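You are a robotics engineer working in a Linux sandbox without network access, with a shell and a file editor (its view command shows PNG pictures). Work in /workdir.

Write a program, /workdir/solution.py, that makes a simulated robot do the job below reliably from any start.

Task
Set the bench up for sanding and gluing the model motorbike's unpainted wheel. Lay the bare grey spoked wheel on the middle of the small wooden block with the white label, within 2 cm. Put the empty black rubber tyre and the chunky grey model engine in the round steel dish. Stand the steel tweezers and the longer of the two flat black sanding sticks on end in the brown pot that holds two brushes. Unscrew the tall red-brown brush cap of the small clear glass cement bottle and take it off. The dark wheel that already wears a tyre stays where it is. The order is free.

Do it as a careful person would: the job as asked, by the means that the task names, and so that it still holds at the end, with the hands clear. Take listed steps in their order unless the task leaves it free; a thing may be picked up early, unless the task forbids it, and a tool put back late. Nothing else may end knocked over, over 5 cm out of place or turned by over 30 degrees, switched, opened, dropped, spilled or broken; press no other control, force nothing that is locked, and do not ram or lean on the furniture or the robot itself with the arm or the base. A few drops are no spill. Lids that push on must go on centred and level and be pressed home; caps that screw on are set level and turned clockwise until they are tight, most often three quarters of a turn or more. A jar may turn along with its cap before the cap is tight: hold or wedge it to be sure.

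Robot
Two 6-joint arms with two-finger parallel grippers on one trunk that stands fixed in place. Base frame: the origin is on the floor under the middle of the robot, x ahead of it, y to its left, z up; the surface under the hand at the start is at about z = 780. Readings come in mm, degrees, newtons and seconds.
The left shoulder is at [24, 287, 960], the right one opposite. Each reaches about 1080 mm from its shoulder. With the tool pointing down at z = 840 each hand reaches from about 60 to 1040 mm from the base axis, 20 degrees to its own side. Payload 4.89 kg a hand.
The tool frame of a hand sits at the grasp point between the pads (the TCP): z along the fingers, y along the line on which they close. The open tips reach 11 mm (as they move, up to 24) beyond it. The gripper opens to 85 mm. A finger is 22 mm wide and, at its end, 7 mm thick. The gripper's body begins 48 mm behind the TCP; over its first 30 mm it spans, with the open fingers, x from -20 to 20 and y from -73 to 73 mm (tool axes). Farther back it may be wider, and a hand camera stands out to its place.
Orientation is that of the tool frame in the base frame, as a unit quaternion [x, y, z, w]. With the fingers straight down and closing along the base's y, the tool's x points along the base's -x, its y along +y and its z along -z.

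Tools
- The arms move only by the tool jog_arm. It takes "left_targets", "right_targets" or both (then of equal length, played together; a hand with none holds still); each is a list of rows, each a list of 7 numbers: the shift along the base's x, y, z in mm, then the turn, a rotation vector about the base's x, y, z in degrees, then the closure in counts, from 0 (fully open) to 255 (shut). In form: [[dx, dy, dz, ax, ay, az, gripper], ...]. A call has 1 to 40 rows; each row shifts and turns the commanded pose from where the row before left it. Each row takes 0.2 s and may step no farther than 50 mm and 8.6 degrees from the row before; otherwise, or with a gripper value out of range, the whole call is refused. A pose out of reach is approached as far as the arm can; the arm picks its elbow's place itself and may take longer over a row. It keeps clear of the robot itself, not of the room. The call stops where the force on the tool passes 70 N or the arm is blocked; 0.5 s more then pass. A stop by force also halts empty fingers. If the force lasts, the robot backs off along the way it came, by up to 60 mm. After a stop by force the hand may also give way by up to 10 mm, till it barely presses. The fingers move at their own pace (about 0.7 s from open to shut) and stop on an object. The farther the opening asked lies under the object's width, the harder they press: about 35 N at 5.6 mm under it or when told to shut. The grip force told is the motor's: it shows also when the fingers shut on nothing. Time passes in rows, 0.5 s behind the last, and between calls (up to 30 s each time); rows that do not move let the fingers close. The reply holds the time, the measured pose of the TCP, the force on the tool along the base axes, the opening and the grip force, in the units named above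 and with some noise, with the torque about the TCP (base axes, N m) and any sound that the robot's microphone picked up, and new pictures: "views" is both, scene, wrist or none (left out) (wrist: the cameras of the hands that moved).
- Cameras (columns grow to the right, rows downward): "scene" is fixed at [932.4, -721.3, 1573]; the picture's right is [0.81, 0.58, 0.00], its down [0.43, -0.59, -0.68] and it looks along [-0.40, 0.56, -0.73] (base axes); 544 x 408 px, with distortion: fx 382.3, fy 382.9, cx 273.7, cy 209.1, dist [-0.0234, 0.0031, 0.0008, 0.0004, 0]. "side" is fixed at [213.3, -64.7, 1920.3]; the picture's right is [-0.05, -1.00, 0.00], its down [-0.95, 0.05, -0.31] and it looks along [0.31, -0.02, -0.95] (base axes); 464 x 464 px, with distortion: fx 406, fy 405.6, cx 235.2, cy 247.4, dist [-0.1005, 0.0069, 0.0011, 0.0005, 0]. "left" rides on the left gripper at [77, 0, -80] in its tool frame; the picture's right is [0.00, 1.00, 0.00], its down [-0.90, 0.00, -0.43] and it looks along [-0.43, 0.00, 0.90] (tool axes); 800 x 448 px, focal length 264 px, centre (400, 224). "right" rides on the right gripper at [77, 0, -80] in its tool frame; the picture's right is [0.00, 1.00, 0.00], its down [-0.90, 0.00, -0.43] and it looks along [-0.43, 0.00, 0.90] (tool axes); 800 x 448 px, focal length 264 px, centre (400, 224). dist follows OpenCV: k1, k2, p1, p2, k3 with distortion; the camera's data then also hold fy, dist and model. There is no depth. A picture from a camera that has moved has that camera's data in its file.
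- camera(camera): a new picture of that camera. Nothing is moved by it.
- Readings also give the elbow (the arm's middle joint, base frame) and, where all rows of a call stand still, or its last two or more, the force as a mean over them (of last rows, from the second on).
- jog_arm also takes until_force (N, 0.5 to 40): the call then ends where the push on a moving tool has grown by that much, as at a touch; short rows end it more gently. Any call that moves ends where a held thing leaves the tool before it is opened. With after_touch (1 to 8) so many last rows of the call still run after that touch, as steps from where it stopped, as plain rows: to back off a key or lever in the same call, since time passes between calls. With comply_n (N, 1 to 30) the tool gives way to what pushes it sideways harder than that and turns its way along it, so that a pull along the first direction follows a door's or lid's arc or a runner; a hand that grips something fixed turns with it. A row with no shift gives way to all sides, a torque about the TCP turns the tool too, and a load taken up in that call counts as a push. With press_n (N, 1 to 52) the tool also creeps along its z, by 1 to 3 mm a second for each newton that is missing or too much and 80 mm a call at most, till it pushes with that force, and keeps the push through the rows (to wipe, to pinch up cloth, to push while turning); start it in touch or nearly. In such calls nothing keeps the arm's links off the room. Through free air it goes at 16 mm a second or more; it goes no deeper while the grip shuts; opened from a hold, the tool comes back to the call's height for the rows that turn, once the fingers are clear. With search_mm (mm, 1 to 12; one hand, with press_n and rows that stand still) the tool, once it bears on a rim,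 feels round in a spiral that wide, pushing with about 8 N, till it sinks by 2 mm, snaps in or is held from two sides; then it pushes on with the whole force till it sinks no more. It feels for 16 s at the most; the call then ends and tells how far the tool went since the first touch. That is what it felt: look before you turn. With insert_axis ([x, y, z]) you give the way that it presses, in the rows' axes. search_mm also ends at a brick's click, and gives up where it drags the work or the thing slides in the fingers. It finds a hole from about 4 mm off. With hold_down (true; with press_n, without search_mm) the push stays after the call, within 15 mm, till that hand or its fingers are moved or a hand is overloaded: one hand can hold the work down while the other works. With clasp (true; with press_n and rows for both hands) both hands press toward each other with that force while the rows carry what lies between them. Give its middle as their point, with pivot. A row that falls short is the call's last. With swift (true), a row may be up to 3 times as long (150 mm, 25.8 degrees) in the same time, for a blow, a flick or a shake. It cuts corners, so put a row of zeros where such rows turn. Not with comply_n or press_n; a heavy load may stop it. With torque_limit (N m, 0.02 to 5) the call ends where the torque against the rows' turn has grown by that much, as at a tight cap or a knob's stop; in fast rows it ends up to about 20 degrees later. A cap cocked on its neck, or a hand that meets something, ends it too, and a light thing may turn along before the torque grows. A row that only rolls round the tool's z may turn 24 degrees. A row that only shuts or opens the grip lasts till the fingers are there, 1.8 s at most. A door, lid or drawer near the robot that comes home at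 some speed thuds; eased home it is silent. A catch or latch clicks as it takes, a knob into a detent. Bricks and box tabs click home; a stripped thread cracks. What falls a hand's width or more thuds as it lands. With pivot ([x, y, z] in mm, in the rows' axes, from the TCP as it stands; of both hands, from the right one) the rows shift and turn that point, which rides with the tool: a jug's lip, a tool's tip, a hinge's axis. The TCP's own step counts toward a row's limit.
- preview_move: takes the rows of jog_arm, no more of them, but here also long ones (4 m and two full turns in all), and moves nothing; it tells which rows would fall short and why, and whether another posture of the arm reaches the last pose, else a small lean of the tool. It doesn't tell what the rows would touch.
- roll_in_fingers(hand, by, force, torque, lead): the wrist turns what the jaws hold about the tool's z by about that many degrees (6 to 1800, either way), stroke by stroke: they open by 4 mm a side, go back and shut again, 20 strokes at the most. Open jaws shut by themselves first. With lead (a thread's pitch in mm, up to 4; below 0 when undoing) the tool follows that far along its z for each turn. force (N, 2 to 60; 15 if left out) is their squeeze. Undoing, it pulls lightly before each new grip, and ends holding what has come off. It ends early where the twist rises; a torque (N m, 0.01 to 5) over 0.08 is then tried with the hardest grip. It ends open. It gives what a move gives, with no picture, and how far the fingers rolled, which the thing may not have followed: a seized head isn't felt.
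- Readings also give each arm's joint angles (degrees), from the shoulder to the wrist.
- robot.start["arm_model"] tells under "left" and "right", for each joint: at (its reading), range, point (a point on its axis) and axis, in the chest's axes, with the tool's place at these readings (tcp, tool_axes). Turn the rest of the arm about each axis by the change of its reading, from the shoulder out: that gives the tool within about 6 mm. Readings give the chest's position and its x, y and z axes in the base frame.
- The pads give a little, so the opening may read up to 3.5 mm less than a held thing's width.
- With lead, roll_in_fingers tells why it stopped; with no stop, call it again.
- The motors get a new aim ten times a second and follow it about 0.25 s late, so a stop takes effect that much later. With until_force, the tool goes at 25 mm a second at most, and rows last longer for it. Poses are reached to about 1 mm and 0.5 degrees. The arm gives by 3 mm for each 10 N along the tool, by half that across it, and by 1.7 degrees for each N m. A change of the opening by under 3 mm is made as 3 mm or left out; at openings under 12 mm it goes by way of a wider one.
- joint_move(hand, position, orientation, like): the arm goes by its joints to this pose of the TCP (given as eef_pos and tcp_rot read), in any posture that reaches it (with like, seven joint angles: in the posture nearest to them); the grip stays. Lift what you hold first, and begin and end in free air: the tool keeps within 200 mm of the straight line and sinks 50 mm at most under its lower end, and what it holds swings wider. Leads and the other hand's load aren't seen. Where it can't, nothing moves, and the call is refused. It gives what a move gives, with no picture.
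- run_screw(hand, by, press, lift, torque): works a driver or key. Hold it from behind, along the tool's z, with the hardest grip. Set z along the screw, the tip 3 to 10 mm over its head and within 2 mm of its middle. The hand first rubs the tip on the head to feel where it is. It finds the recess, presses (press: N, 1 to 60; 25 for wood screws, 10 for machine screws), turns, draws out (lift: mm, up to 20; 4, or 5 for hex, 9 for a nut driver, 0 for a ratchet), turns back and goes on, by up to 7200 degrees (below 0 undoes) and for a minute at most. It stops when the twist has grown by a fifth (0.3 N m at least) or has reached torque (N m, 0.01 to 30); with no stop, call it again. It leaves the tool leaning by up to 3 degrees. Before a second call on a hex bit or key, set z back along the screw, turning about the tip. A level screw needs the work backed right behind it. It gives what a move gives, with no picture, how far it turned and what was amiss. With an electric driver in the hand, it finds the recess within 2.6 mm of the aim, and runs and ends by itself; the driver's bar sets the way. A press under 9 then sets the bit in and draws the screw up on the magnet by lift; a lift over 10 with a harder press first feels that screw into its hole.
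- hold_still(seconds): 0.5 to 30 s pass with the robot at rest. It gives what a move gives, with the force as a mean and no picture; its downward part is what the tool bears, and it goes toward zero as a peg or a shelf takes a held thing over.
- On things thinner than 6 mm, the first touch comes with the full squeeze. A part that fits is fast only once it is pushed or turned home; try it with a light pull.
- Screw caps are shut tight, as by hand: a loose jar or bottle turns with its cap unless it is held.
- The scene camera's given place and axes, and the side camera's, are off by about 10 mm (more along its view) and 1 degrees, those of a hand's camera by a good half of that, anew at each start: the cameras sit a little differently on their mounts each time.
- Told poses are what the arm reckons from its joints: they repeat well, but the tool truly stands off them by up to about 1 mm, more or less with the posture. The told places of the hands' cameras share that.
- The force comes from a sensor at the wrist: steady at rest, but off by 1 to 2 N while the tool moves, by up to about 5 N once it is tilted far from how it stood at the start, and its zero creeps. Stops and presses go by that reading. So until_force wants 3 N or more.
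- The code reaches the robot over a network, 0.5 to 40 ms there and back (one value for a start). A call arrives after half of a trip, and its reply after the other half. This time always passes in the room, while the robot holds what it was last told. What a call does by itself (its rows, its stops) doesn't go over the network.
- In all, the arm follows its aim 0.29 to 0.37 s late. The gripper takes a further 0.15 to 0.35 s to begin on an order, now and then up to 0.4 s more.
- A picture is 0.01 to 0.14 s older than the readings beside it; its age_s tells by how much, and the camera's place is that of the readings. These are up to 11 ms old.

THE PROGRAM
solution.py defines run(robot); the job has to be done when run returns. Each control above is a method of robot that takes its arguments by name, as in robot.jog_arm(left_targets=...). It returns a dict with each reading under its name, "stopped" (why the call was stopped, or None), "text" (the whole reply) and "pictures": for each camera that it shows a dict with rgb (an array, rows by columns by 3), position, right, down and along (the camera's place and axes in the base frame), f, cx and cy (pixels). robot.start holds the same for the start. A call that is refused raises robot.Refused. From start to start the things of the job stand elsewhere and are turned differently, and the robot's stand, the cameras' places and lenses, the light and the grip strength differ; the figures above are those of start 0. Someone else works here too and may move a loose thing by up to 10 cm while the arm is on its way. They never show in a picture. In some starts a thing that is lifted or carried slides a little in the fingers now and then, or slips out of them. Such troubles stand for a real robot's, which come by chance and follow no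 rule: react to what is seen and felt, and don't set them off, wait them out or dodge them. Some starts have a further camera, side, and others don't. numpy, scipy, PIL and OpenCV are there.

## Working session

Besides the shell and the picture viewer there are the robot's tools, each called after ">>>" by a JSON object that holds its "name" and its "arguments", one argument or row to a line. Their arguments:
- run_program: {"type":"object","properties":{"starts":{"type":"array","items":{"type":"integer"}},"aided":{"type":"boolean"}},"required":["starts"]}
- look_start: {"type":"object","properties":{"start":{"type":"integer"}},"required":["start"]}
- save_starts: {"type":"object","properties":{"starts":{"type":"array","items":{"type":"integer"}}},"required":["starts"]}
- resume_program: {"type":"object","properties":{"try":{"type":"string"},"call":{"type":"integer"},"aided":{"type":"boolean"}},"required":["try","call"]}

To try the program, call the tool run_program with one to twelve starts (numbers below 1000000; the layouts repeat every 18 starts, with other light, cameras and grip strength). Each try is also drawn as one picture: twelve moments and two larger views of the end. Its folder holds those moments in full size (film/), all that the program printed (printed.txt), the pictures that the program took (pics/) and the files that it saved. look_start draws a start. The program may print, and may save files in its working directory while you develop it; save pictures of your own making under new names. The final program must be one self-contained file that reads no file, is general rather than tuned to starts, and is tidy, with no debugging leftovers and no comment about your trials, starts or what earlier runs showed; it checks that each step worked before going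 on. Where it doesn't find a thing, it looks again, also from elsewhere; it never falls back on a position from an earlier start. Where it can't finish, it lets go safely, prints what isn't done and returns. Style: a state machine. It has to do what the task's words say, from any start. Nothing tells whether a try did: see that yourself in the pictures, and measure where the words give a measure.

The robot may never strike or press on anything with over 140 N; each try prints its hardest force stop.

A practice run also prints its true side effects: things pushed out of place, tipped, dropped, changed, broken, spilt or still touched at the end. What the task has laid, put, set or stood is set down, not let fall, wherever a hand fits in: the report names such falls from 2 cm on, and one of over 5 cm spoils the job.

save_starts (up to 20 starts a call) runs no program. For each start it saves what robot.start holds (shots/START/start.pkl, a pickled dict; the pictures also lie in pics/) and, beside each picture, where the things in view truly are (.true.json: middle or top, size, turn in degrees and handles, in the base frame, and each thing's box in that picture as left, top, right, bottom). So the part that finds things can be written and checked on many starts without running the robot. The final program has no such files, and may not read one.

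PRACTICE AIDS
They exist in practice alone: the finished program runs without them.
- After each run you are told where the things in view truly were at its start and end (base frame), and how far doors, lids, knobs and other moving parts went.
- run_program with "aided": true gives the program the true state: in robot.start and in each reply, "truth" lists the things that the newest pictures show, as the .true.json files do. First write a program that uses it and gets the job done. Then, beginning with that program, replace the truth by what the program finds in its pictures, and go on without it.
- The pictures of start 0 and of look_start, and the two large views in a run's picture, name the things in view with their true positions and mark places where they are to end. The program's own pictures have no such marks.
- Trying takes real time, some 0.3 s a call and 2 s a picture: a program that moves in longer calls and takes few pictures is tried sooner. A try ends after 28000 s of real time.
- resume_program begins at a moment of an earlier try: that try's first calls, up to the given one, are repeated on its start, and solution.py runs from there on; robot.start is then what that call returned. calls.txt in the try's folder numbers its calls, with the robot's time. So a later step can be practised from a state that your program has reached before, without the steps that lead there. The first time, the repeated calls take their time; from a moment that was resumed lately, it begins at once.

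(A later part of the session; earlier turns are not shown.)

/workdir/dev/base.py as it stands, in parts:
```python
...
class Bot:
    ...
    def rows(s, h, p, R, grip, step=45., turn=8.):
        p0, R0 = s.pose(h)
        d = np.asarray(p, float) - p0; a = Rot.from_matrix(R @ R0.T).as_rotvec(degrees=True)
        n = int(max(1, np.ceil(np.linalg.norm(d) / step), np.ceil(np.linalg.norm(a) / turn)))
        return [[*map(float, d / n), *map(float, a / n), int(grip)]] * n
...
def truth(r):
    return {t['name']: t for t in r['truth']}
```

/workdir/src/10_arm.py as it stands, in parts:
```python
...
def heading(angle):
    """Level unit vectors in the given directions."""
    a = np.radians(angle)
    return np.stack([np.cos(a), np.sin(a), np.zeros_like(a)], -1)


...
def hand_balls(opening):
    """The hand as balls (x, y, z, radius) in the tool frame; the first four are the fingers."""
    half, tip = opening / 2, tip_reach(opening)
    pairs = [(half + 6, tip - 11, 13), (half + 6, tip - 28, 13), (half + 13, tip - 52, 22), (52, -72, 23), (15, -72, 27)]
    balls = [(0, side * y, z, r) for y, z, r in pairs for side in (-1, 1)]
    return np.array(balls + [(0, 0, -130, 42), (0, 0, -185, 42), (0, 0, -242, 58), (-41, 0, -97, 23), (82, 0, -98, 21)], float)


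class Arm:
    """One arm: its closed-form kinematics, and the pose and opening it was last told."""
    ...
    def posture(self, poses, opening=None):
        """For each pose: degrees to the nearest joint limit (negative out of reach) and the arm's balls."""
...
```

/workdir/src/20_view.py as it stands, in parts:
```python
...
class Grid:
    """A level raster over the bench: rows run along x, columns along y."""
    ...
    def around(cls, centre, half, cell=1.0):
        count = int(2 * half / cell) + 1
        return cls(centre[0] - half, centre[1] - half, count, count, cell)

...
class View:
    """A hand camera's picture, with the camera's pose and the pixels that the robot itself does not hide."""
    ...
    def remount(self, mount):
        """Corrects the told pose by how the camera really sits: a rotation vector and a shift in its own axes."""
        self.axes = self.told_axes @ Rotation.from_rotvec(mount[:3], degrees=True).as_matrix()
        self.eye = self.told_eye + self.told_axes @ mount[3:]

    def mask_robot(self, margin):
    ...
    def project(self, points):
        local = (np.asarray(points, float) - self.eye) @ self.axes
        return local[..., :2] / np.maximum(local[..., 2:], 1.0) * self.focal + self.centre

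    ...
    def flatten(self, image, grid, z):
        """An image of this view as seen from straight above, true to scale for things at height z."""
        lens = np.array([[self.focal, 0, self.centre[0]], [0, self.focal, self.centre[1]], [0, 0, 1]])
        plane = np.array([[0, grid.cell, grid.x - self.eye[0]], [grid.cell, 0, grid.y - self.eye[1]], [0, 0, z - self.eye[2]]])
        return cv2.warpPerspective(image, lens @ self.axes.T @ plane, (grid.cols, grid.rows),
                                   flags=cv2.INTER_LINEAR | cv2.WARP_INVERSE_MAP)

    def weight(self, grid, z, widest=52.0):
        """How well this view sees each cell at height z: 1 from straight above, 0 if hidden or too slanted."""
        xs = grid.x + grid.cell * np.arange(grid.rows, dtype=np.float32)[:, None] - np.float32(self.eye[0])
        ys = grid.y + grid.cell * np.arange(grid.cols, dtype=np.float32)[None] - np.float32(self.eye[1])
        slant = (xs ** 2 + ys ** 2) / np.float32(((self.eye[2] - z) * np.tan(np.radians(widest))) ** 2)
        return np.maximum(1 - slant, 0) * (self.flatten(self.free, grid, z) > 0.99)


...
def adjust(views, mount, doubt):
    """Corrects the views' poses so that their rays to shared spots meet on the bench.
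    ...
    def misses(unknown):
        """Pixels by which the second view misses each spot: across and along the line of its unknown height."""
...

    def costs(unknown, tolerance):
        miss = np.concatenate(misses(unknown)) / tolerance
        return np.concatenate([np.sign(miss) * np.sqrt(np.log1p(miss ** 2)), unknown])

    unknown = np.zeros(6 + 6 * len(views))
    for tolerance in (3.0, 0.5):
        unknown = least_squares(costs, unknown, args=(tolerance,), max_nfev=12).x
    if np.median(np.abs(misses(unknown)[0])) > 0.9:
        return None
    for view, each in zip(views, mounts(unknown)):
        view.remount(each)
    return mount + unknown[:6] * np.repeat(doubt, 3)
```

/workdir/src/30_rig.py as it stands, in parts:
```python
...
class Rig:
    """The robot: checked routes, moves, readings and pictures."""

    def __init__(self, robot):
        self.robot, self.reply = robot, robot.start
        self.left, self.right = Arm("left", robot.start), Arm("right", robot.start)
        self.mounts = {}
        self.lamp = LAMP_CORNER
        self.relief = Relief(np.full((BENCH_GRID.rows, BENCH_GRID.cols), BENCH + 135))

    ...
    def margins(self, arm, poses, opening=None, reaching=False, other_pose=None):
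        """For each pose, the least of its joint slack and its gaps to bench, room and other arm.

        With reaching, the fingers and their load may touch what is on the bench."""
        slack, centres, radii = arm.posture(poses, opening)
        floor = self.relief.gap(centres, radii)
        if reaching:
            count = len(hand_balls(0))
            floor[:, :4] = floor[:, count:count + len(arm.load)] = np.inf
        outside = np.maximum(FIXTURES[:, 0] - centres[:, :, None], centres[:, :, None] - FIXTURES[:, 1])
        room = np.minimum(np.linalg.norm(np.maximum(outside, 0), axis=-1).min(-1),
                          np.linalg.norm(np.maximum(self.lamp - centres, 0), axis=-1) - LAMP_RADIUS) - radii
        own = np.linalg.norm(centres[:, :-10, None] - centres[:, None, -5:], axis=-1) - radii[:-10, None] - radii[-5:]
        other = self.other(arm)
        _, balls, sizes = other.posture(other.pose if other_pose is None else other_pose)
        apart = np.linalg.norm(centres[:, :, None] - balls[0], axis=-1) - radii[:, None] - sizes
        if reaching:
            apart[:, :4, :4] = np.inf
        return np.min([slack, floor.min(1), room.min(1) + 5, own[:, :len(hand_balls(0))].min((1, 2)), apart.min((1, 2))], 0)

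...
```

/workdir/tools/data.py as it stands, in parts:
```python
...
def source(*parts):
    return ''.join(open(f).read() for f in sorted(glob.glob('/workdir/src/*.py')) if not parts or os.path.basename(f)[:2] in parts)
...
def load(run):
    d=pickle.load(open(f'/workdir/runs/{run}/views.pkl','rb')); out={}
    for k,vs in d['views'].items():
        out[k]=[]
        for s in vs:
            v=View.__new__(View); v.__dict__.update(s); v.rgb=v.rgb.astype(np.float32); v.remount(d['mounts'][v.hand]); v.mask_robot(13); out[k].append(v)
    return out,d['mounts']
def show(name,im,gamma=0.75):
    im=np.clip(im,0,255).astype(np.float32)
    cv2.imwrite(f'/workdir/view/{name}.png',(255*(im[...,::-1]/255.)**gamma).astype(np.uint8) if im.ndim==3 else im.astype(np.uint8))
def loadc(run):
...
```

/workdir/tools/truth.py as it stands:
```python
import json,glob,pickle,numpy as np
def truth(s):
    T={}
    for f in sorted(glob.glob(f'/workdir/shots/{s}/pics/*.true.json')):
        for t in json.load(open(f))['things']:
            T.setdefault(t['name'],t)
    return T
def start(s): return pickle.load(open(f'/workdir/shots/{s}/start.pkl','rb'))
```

```bash
cd /workdir && cat > /tmp/a.py <<'EOF'
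import sys; sys.path.insert(0,'tools')
import data
src=data.source().replace("    if np.median(np.abs(misses(unknown)[0])) > 0.9:","""    a,b=misses(unknown); print('med',np.median(np.abs(a)),len(rows),(unknown[:6]*np.repeat(doubt,3)).round(2))
    for p in np.unique(rows[:,:2],axis=0):
        k=(rows[:,:2]==p).all(1); print('   ',p,k.sum(),np.percentile(a[k],[20,50,80]).round(1),np.percentile(b[k],[20,50,80]).round(1))
    if np.median(np.abs(misses(unknown)[0])) > 0.9:""")
import pickle; exec(src)
for st in (2,):
  d=pickle.load(open(f'runs/011_start{st}/views.pkl','rb'))
  for hand in ('right',):
    sv=[]
    for s in d['views']['survey']:
        if s['hand']==hand:
            v=View.__new__(View); v.__dict__.update(s); v.rgb=v.rgb.astype(np.float32); v.remount(np.zeros(6)); v.mask_robot(45); sv.append(v); print(v.focal,v.centre)
    print(st,hand,adjust(sv,np.zeros(6),(1,6)))
S=data.start(0); A=Arm('left',S)
for p in ((560, 170, 1080, 50, 60),(572, 160.8, 1073.7, 46.2, 57), (480, 380, 1080, 25, 60), (600, 250, 1070, 35, 60),(600,0,900,0,0),(600,0,900,90,-60)):
    sl,c,r=A.posture(np.array(p,float)); n=len(hand_balls(0)); d=np.linalg.norm(c[0,:n,None]-c[0,-13:],axis=-1)-r[:n,None]-r[-13:]; print(p,d.min(0).round(), d.min(1).round())
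for s in range(18):
    P=data.start(s)['pictures']; print(s,[(P[h]['f'],P[h]['cx'],P[h]['cy'],P[h].get('fy'),P[h].get('dist')) for h in ('left','right')])
EOF
python3 /tmp/a.py
```

```text
264.4 [399.5 223.5]
264.4 [399.5 223.5]
264.4 [399.5 223.5]
264.4 [399.5 223.5]
264.4 [399.5 223.5]
264.4 [399.5 223.5]
264.4 [399.5 223.5]
med 0.9569696831815417 886 [-0.38  0.17  0.18 -0.12  4.16  9.08]
    [0. 1.] 41 [-17.6   0.3  17.4] [-0.7  0.1 10.3]
    [0. 2.] 27 [-1.3 -0.2  0. ] [-0.2  0.3  6.7]
    [0. 3.] 33 [-1.   0.1  5.2] [-1.8  0.1  3. ]
    [0. 4.] 43 [-1.3  0.1  2.6] [-0.3  0.   1.5]
    [0. 5.] 23 [-5.9 -0.5  1.8] [-0.8  0.1  0.6]
    [1. 2.] 34 [-0.5  0.1  5.8] [-0.3  0.1  4.2]
    [1. 3.] 19 [-27.   -0.7   4.4] [-0.5 -0.   1.1]
    [1. 4.] 28 [-2.3 -0.1  2. ] [-0.3  0.   0.1]
    [2. 3.] 71 [-26.4  -0.2   1.4] [-2.1 -0.   4. ]
    [2. 4.] 62 [-6.4 -0.1  0.7] [-0.3  0.1  0.4]
    [2. 5.] 37 [-3.1  0.   0.9] [-0.1  0.1  0.6]
    [2. 6.] 17 [-4.  -0.1  1.5] [0.1 0.3 9.6]
    [3. 4.] 62 [-1.3  0.2  2.7] [-0.8  0.1  0.5]
    [3. 5.] 80 [-0.7  0.   2.8] [-1.   0.   0.3]
    [3. 6.] 37 [-1.6  0.2  1.1] [-0.8 -0.2  1.1]
    [4. 5.] 64 [-1.3 -0.   1.5] [-4.5 -0.5  1. ]
    [4. 6.] 31 [-2.8 -0.1  1.7] [-2.6 -0.1  3.3]
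    [5. 6.] 177 [-0.8  0.   0.6] [-0.7 -0.   0.9]
2 right None
(560, 170, 1080, 50, 60) [ 19. 369. 346. 324. 262. 203. 145.  80. 431. 398. 373. 357. 350.] [143.  81. 134.  68. 120.  37. 105.  19.  68.  43.  32.  47.  66.  42.
 104.]
(572, 160.8, 1073.7, 46.2, 57) [ 24. 363. 340. 319. 257. 198. 143.  85. 433. 398. 372. 354. 346.] [151.  87. 142.  73. 127.  42. 113.  24.  75.  49.  36.  50.  66.  51.
 105.]
(480, 380, 1080, 25, 60) [ 66. 292. 264. 250. 193. 140.  96.  68. 187. 173. 175. 192. 223.] [223. 166. 212. 152. 193. 120. 174.  98. 140. 118.  86.  75.  66. 137.
 108.]
(600, 250, 1070, 35, 60) [ 39. 312. 286. 270. 211. 157. 110.  76. 351. 318. 295. 282. 281.] [171. 104. 161.  90. 146.  58. 130.  39.  92.  65.  48.  55.  66.  84.
  86.]
(600, 0, 900, 0, 0) [ 66. 378. 355. 333. 270. 210. 152. 100. 484. 453. 430. 413. 386.] [265. 209. 252. 194. 232. 161. 209. 137. 177. 156. 115.  91.  66. 161.
 160.]
(600, 0, 900, 90, -60) [ 66. 337. 313. 294. 234. 177. 126.  85. 411. 375. 347. 328. 319.] [333. 314. 318. 298. 290. 265. 260. 236. 244. 237. 173. 125.  66. 210.
 259.]
0 [(264.4, 400.0, 224.0, None, None), (264.4, 400.0, 224.0, None, None)]
1 [(264.4, 400.0, 224.0, None, None), (264.4, 400.0, 224.0, None, None)]
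2 [(264.4, 400.0, 224.0, None, None), (264.4, 400.0, 224.0, None, None)]
3 [(264.4, 400.0, 224.0, None, None), (264.4, 400.0, 224.0, None, None)]
4 [(264.4, 400.0, 224.0, None, None), (264.4, 400.0, 224.0, None, None)]
5 [(264.4, 400.0, 224.0, None, None), (264.4, 400.0, 224.0, None, None)]
6 [(264.4, 400.0, 224.0, None, None), (264.4, 400.0, 224.0, None, None)]
7 [(264.4, 400.0, 224.0, None, None), (264.4, 400.0, 224.0, None, None)]
8 [(264.4, 400.0, 224.0, None, None), (264.4, 400.0, 224.0, None, None)]
9 [(264.4, 400.0, 224.0, None, None), (264.4, 400.0, 224.0, None, None)]
10 [(264.4, 400.0, 224.0, None, None), (264.4, 400.0, 224.0, None, None)]
11 [(264.4, 400.0, 224.0, None, None), (264.4, 400.0, 224.0, None, None)]
12 [(264.4, 400.0, 224.0, None, None), (264.4, 400.0, 224.0, None, None)]
13 [(264.4, 400.0, 224.0, None, None), (264.4, 400.0, 224.0, None, None)]
14 [(264.4, 400.0, 224.0, None, None), (264.4, 400.0, 224.0, None, None)]
15 [(264.4, 400.0, 224.0, None, None), (264.4, 400.0, 224.0, None, None)]
16 [(264.4, 400.0, 224.0, None, None), (264.4, 400.0, 224.0, None, None)]
17 [(264.4, 400.0, 224.0, None, None), (264.4, 400.0, 224.0, None, None)]
```

```bash
cd /workdir && python3 - <<'EOF'
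s=open('src/20_view.py').read()
s=s.replace("    if np.median(np.abs(misses(unknown)[0])) > 0.9:\n","    if np.sum(np.hypot(*misses(unknown)) < 1) < max(60, len(rows) / 5):\n")
open('src/20_view.py','w').write(s)
s=open('src/30_rig.py').read()
s=s.replace("""        own = np.linalg.norm(centres[:, :-10, None] - centres[:, None, -5:], axis=-1) - radii[:-10, None] - radii[-5:]
""","""        own = np.linalg.norm(centres[:, :-16, None] - centres[:, None, -13:], axis=-1) - radii[:-16, None] - radii[-13:] - 22
""").replace("own[:, :len(hand_balls(0))].min((1, 2))","own.min((1, 2))")
open('src/30_rig.py','w').write(s)
s=open('tools/data.py').read()
s=s.replace("v.remount(d['mounts'][v.hand]); v.mask_robot(13); out","out")
s+='''
RUNS=['004_start1','004_start3','004_start13']+[f'011_start{s}' for s in (0,2,4,5,7,16)]
def truthof(run):
    T=truth(int(run.split('start')[1])%18); T['steel parts dish']=dict(centre=T['dish']['top']); return T
'''
open('tools/data.py','w').write(s)
EOF
rm runs/011_start2/cal.pkl; cat > /tmp/a.py <<'EOF'
import sys; sys.path.insert(0,'tools')
from data import *
d=pickle.load(open('runs/011_start2/views.pkl','rb'))
V,M=load('011_start2')
for v in V['survey']: v.remount(np.zeros(6)); v.mask_robot(45)
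for h in M: M[h]=adjust([v for v in V['survey'] if v.hand==h],np.zeros(6),(1,6))
pickle.dump((M,[(v.eye,v.axes) for v in V['survey']]),open('runs/011_start2/cal.pkl','wb')); print(M)
def fuse(views,g,z):
    w=[v.weight(g,z)[...,None] for v in views]
    return sum(v.flatten(v.rgb,g,z)*k for v,k in zip(views,w))/(sum(w)+1e-6)
rows=[]
for run in ('011_start0','011_start2','011_start4','011_start5','011_start7','011_start16'):
    V,M=loadc(run); T=truthof(run); r=[]
    for n,z in (('grey spoked wheel',795),('black rubber tyre',793),('grey model engine',806),('glass cement bottle',838)):
        g=Grid.around(T[n]['centre'],40,1/3)
        r.append(fuse(V[n],g,z) if n in V else np.zeros((241,241,3)))
        if 'eng' in n or 'wheel' in n: r.append(V[n][0].flatten(V[n][0].rgb,g,z))
    rows.append(np.hstack(r))
show('a',np.vstack(rows))
EOF
python3 /tmp/a.py
```

```text
{'left': array([ 0.65631091, -0.17242411,  0.34200407,  2.04499164,  3.92422171,
       -0.90917378]), 'right': array([-0.37626535,  0.17209923,  0.17933238, -0.12136943,  4.15789929,
        9.08131916])}
```

View /workdir/view/a.png

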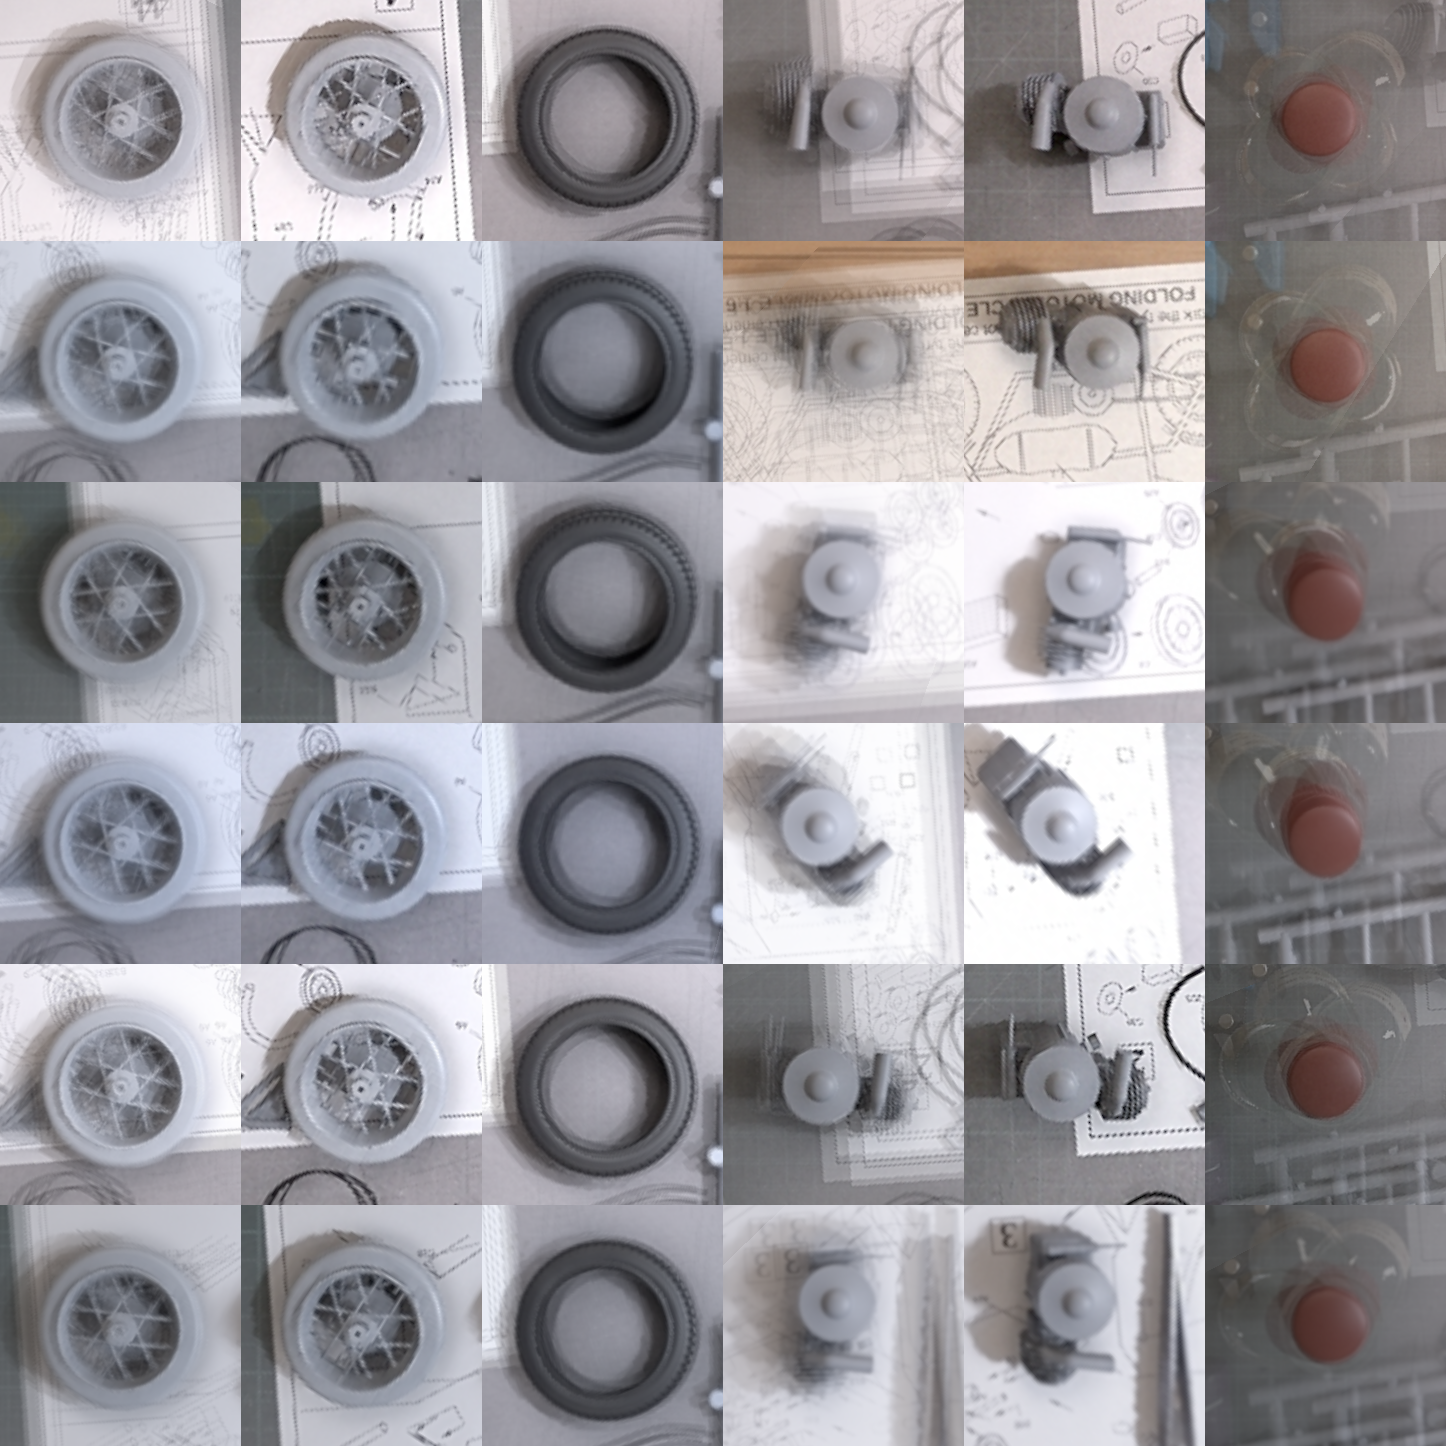

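```bash
cd /workdir && cat >> tools/data.py <<'EOF'
_C={}
def get(run):
    if run not in _C: _C[run]=(loadc(run)[0],truthof(run))
    return _C[run]
def rect(v,c,yaw,z,half,cell,img=None):
    a=np.arange(-half[0],half[0]+1e-6,cell); b=np.arange(-half[1],half[1]+1e-6,cell)
    P=np.array([*c[:2],z])+a[None,:,None]*heading(yaw)-b[:,None,None]*heading(yaw+90)
    u=v.project(P).astype(np.float32)
    return cv2.remap(v.rgb if img is None else img,u[...,0],u[...,1],cv2.INTER_CUBIC), cv2.remap(v.free,u[...,0],u[...,1],cv2.INTER_LINEAR)
EOF
cat > /tmp/a.py <<'EOF'
import sys; sys.path.insert(0,'tools')
from data import *
def fit_circle(views,c,r,z):
    G=[(cv2.Sobel(g,-1,1,0),cv2.Sobel(g,-1,0,1)) for g in [cv2.GaussianBlur(np.log(v.rgb+8),(0,0),0.8) for v in views]]
    a=np.arange(0,360,4.)
    def cost(x):
        s=0
        for v,(gx,gy) in zip(views,G):
            P=np.array([x[0],x[1],x[3]])+x[2]*heading(a); u=v.project(P); n=v.project(P+heading(a))-u; n/=np.linalg.norm(n,axis=1,keepdims=True)
            sm=lambda im: cv2.remap(im,u[None,:,0].astype(np.float32),u[None,:,1].astype(np.float32),cv2.INTER_CUBIC)[0]
            s+=(np.sqrt(np.linalg.norm(sm(gx)*n[:,:1]+sm(gy)*n[:,1:],axis=1))*sm(v.free)).mean()
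        return -s
    x0=np.array([c[0],c[1],r,z]); return minimize(cost,x0,method='Nelder-Mead',options=dict(initial_simplex=np.vstack([x0,x0+np.eye(4)*1.]))).x
acc={};lv=(-14,-11,-8,-5,-2,0)
for run in RUNS:
    V,M=loadc(run); T=truthof(run); t=T['grey model engine']; vs=V['grey model engine']
    x=fit_circle(vs,np.array(t['centre'])+5*heading(t['yaw']),12.5,t['centre'][2]+10)
    d=x[:2]-t['centre'][:2]; print(run,round(d@heading(t['yaw'])[:2],1),round(d@heading(t['yaw']+90)[:2],1),x[2:].round(1),t['centre'][2])
    for dz in lv:
        for v in vs:
            im,_=rect(v,x,t['yaw'],x[3]+dz,(40,30),1/6); g=np.log(im.mean(2).clip(0)+15); g=cv2.GaussianBlur(g,(0,0),3)
            acc.setdefault(dz,[]).append(g-g[180-40:180+40,200:280].mean())
ims=[]
for dz in lv:
    m=np.mean(acc[dz],0); im=np.dstack([150+m*170]*3).astype(np.float32)
    for k in range(0,481,60): im[:6,k:k+1]=(255,0,0); im[-6:,k:k+1]=(255,0,0)
    for k in range(0,361,60): im[k:k+1,:6]=(255,0,0); im[k:k+1,-6:]=(255,0,0)
    ims.append(im)
show('a',np.vstack([np.hstack(ims[:3]),np.hstack(ims[3:])]),1)
rows=[]
for run in RUNS[1:]:
    V,M=loadc(run); T=truthof(run); r=[]
    for n,half,dz in (('steel tweezers',(62,16),3),('broad sanding stick',(80,16),2)):
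        t=T[n]; ims=[rect(v,t['centre'],t['yaw'],t['centre'][2]+dz,half,1/3)[0] for v in V[n]]
        f=np.mean(ims,0); g=1 if 'tw' in n else 140/f.mean()/1.5
        r+=[f*g,ims[1]*g]
    rows.append(np.hstack(r))
show('b',np.vstack(rows))
EOF
python3 /tmp/a.py
```

```text
004_start1 8.2 2.4 [ 13.  804.4] 796.0
004_start3 6.2 1.7 [ 13.3 804.6] 796.0
004_start13 7.1 1.2 [ 13.1 805. ] 796.0
011_start0 6.2 2.1 [ 13.2 803.8] 796.0
011_start2 8.1 0.8 [ 13.1 800.9] 793.0
011_start4 7.8 1.0 [ 13.1 804.8] 796.0
011_start5 2.8 1.3 [ 11.6 806.7] 796.0
011_start7 7.2 0.5 [ 13.  804.2] 796.0
011_start16 7.4 1.4 [ 13.  804.4] 796.0
```

View /workdir/view/a.png

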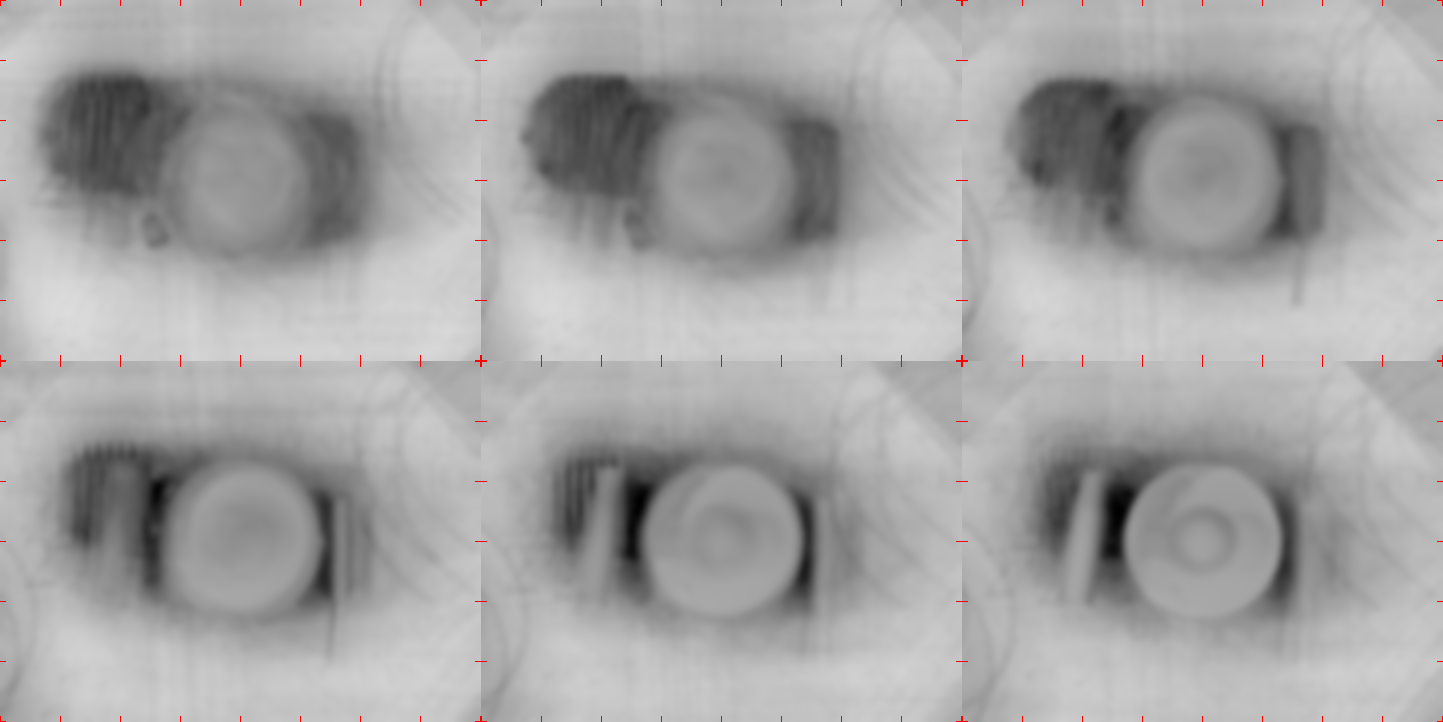

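View /workdir/view/b.png

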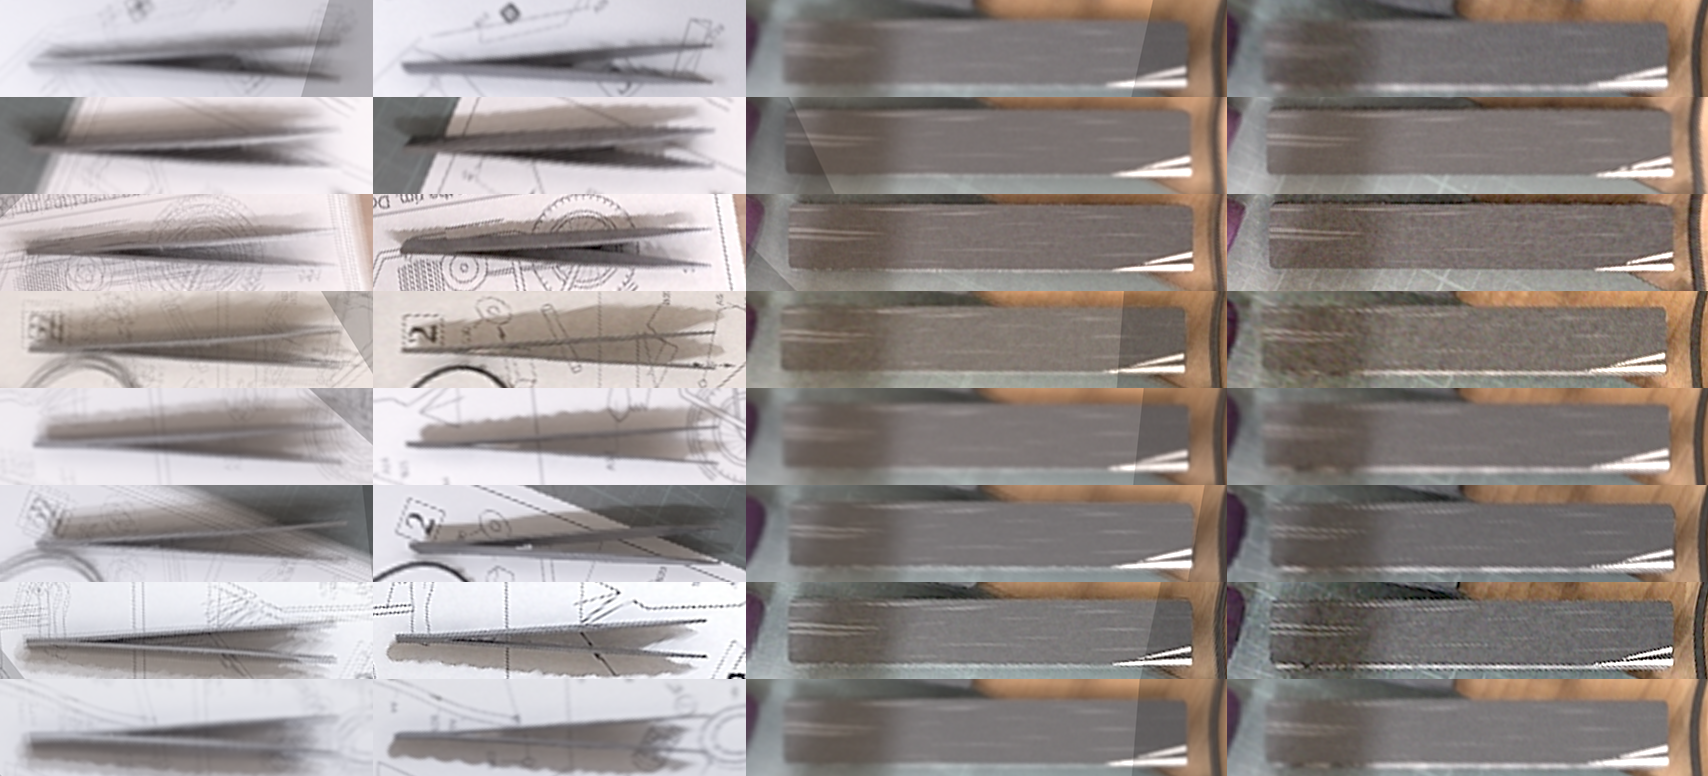

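```bash
cd /workdir && cat > /tmp/a.py <<'EOF'
import sys; sys.path.insert(0,'tools')
from data import *
rows=[]
for run in RUNS[3:8]:
    V,M=loadc(run); T=truthof(run); r=[]
    for n,half,z in (('wooden display base',(65,80),796.5),('steel parts dish',(70,80),821),('brush pot',(75,80),865),('brush pot',(75,80),895)):
        t=T[n]; ims=[rect(v,t['centre'],t.get('yaw',0),z,half,1/1.5) for v in V[n]]
        r+=[sum(i*w[...,None] for i,w in ims)/(sum(w for i,w in ims)[...,None]+1e-6)]
        if z in (821,865): r+=[ims[1][0]]
    rows.append(np.hstack(r))
show('a',np.vstack(rows))
EOF
python3 /tmp/a.py
```

```text
(no output)
```

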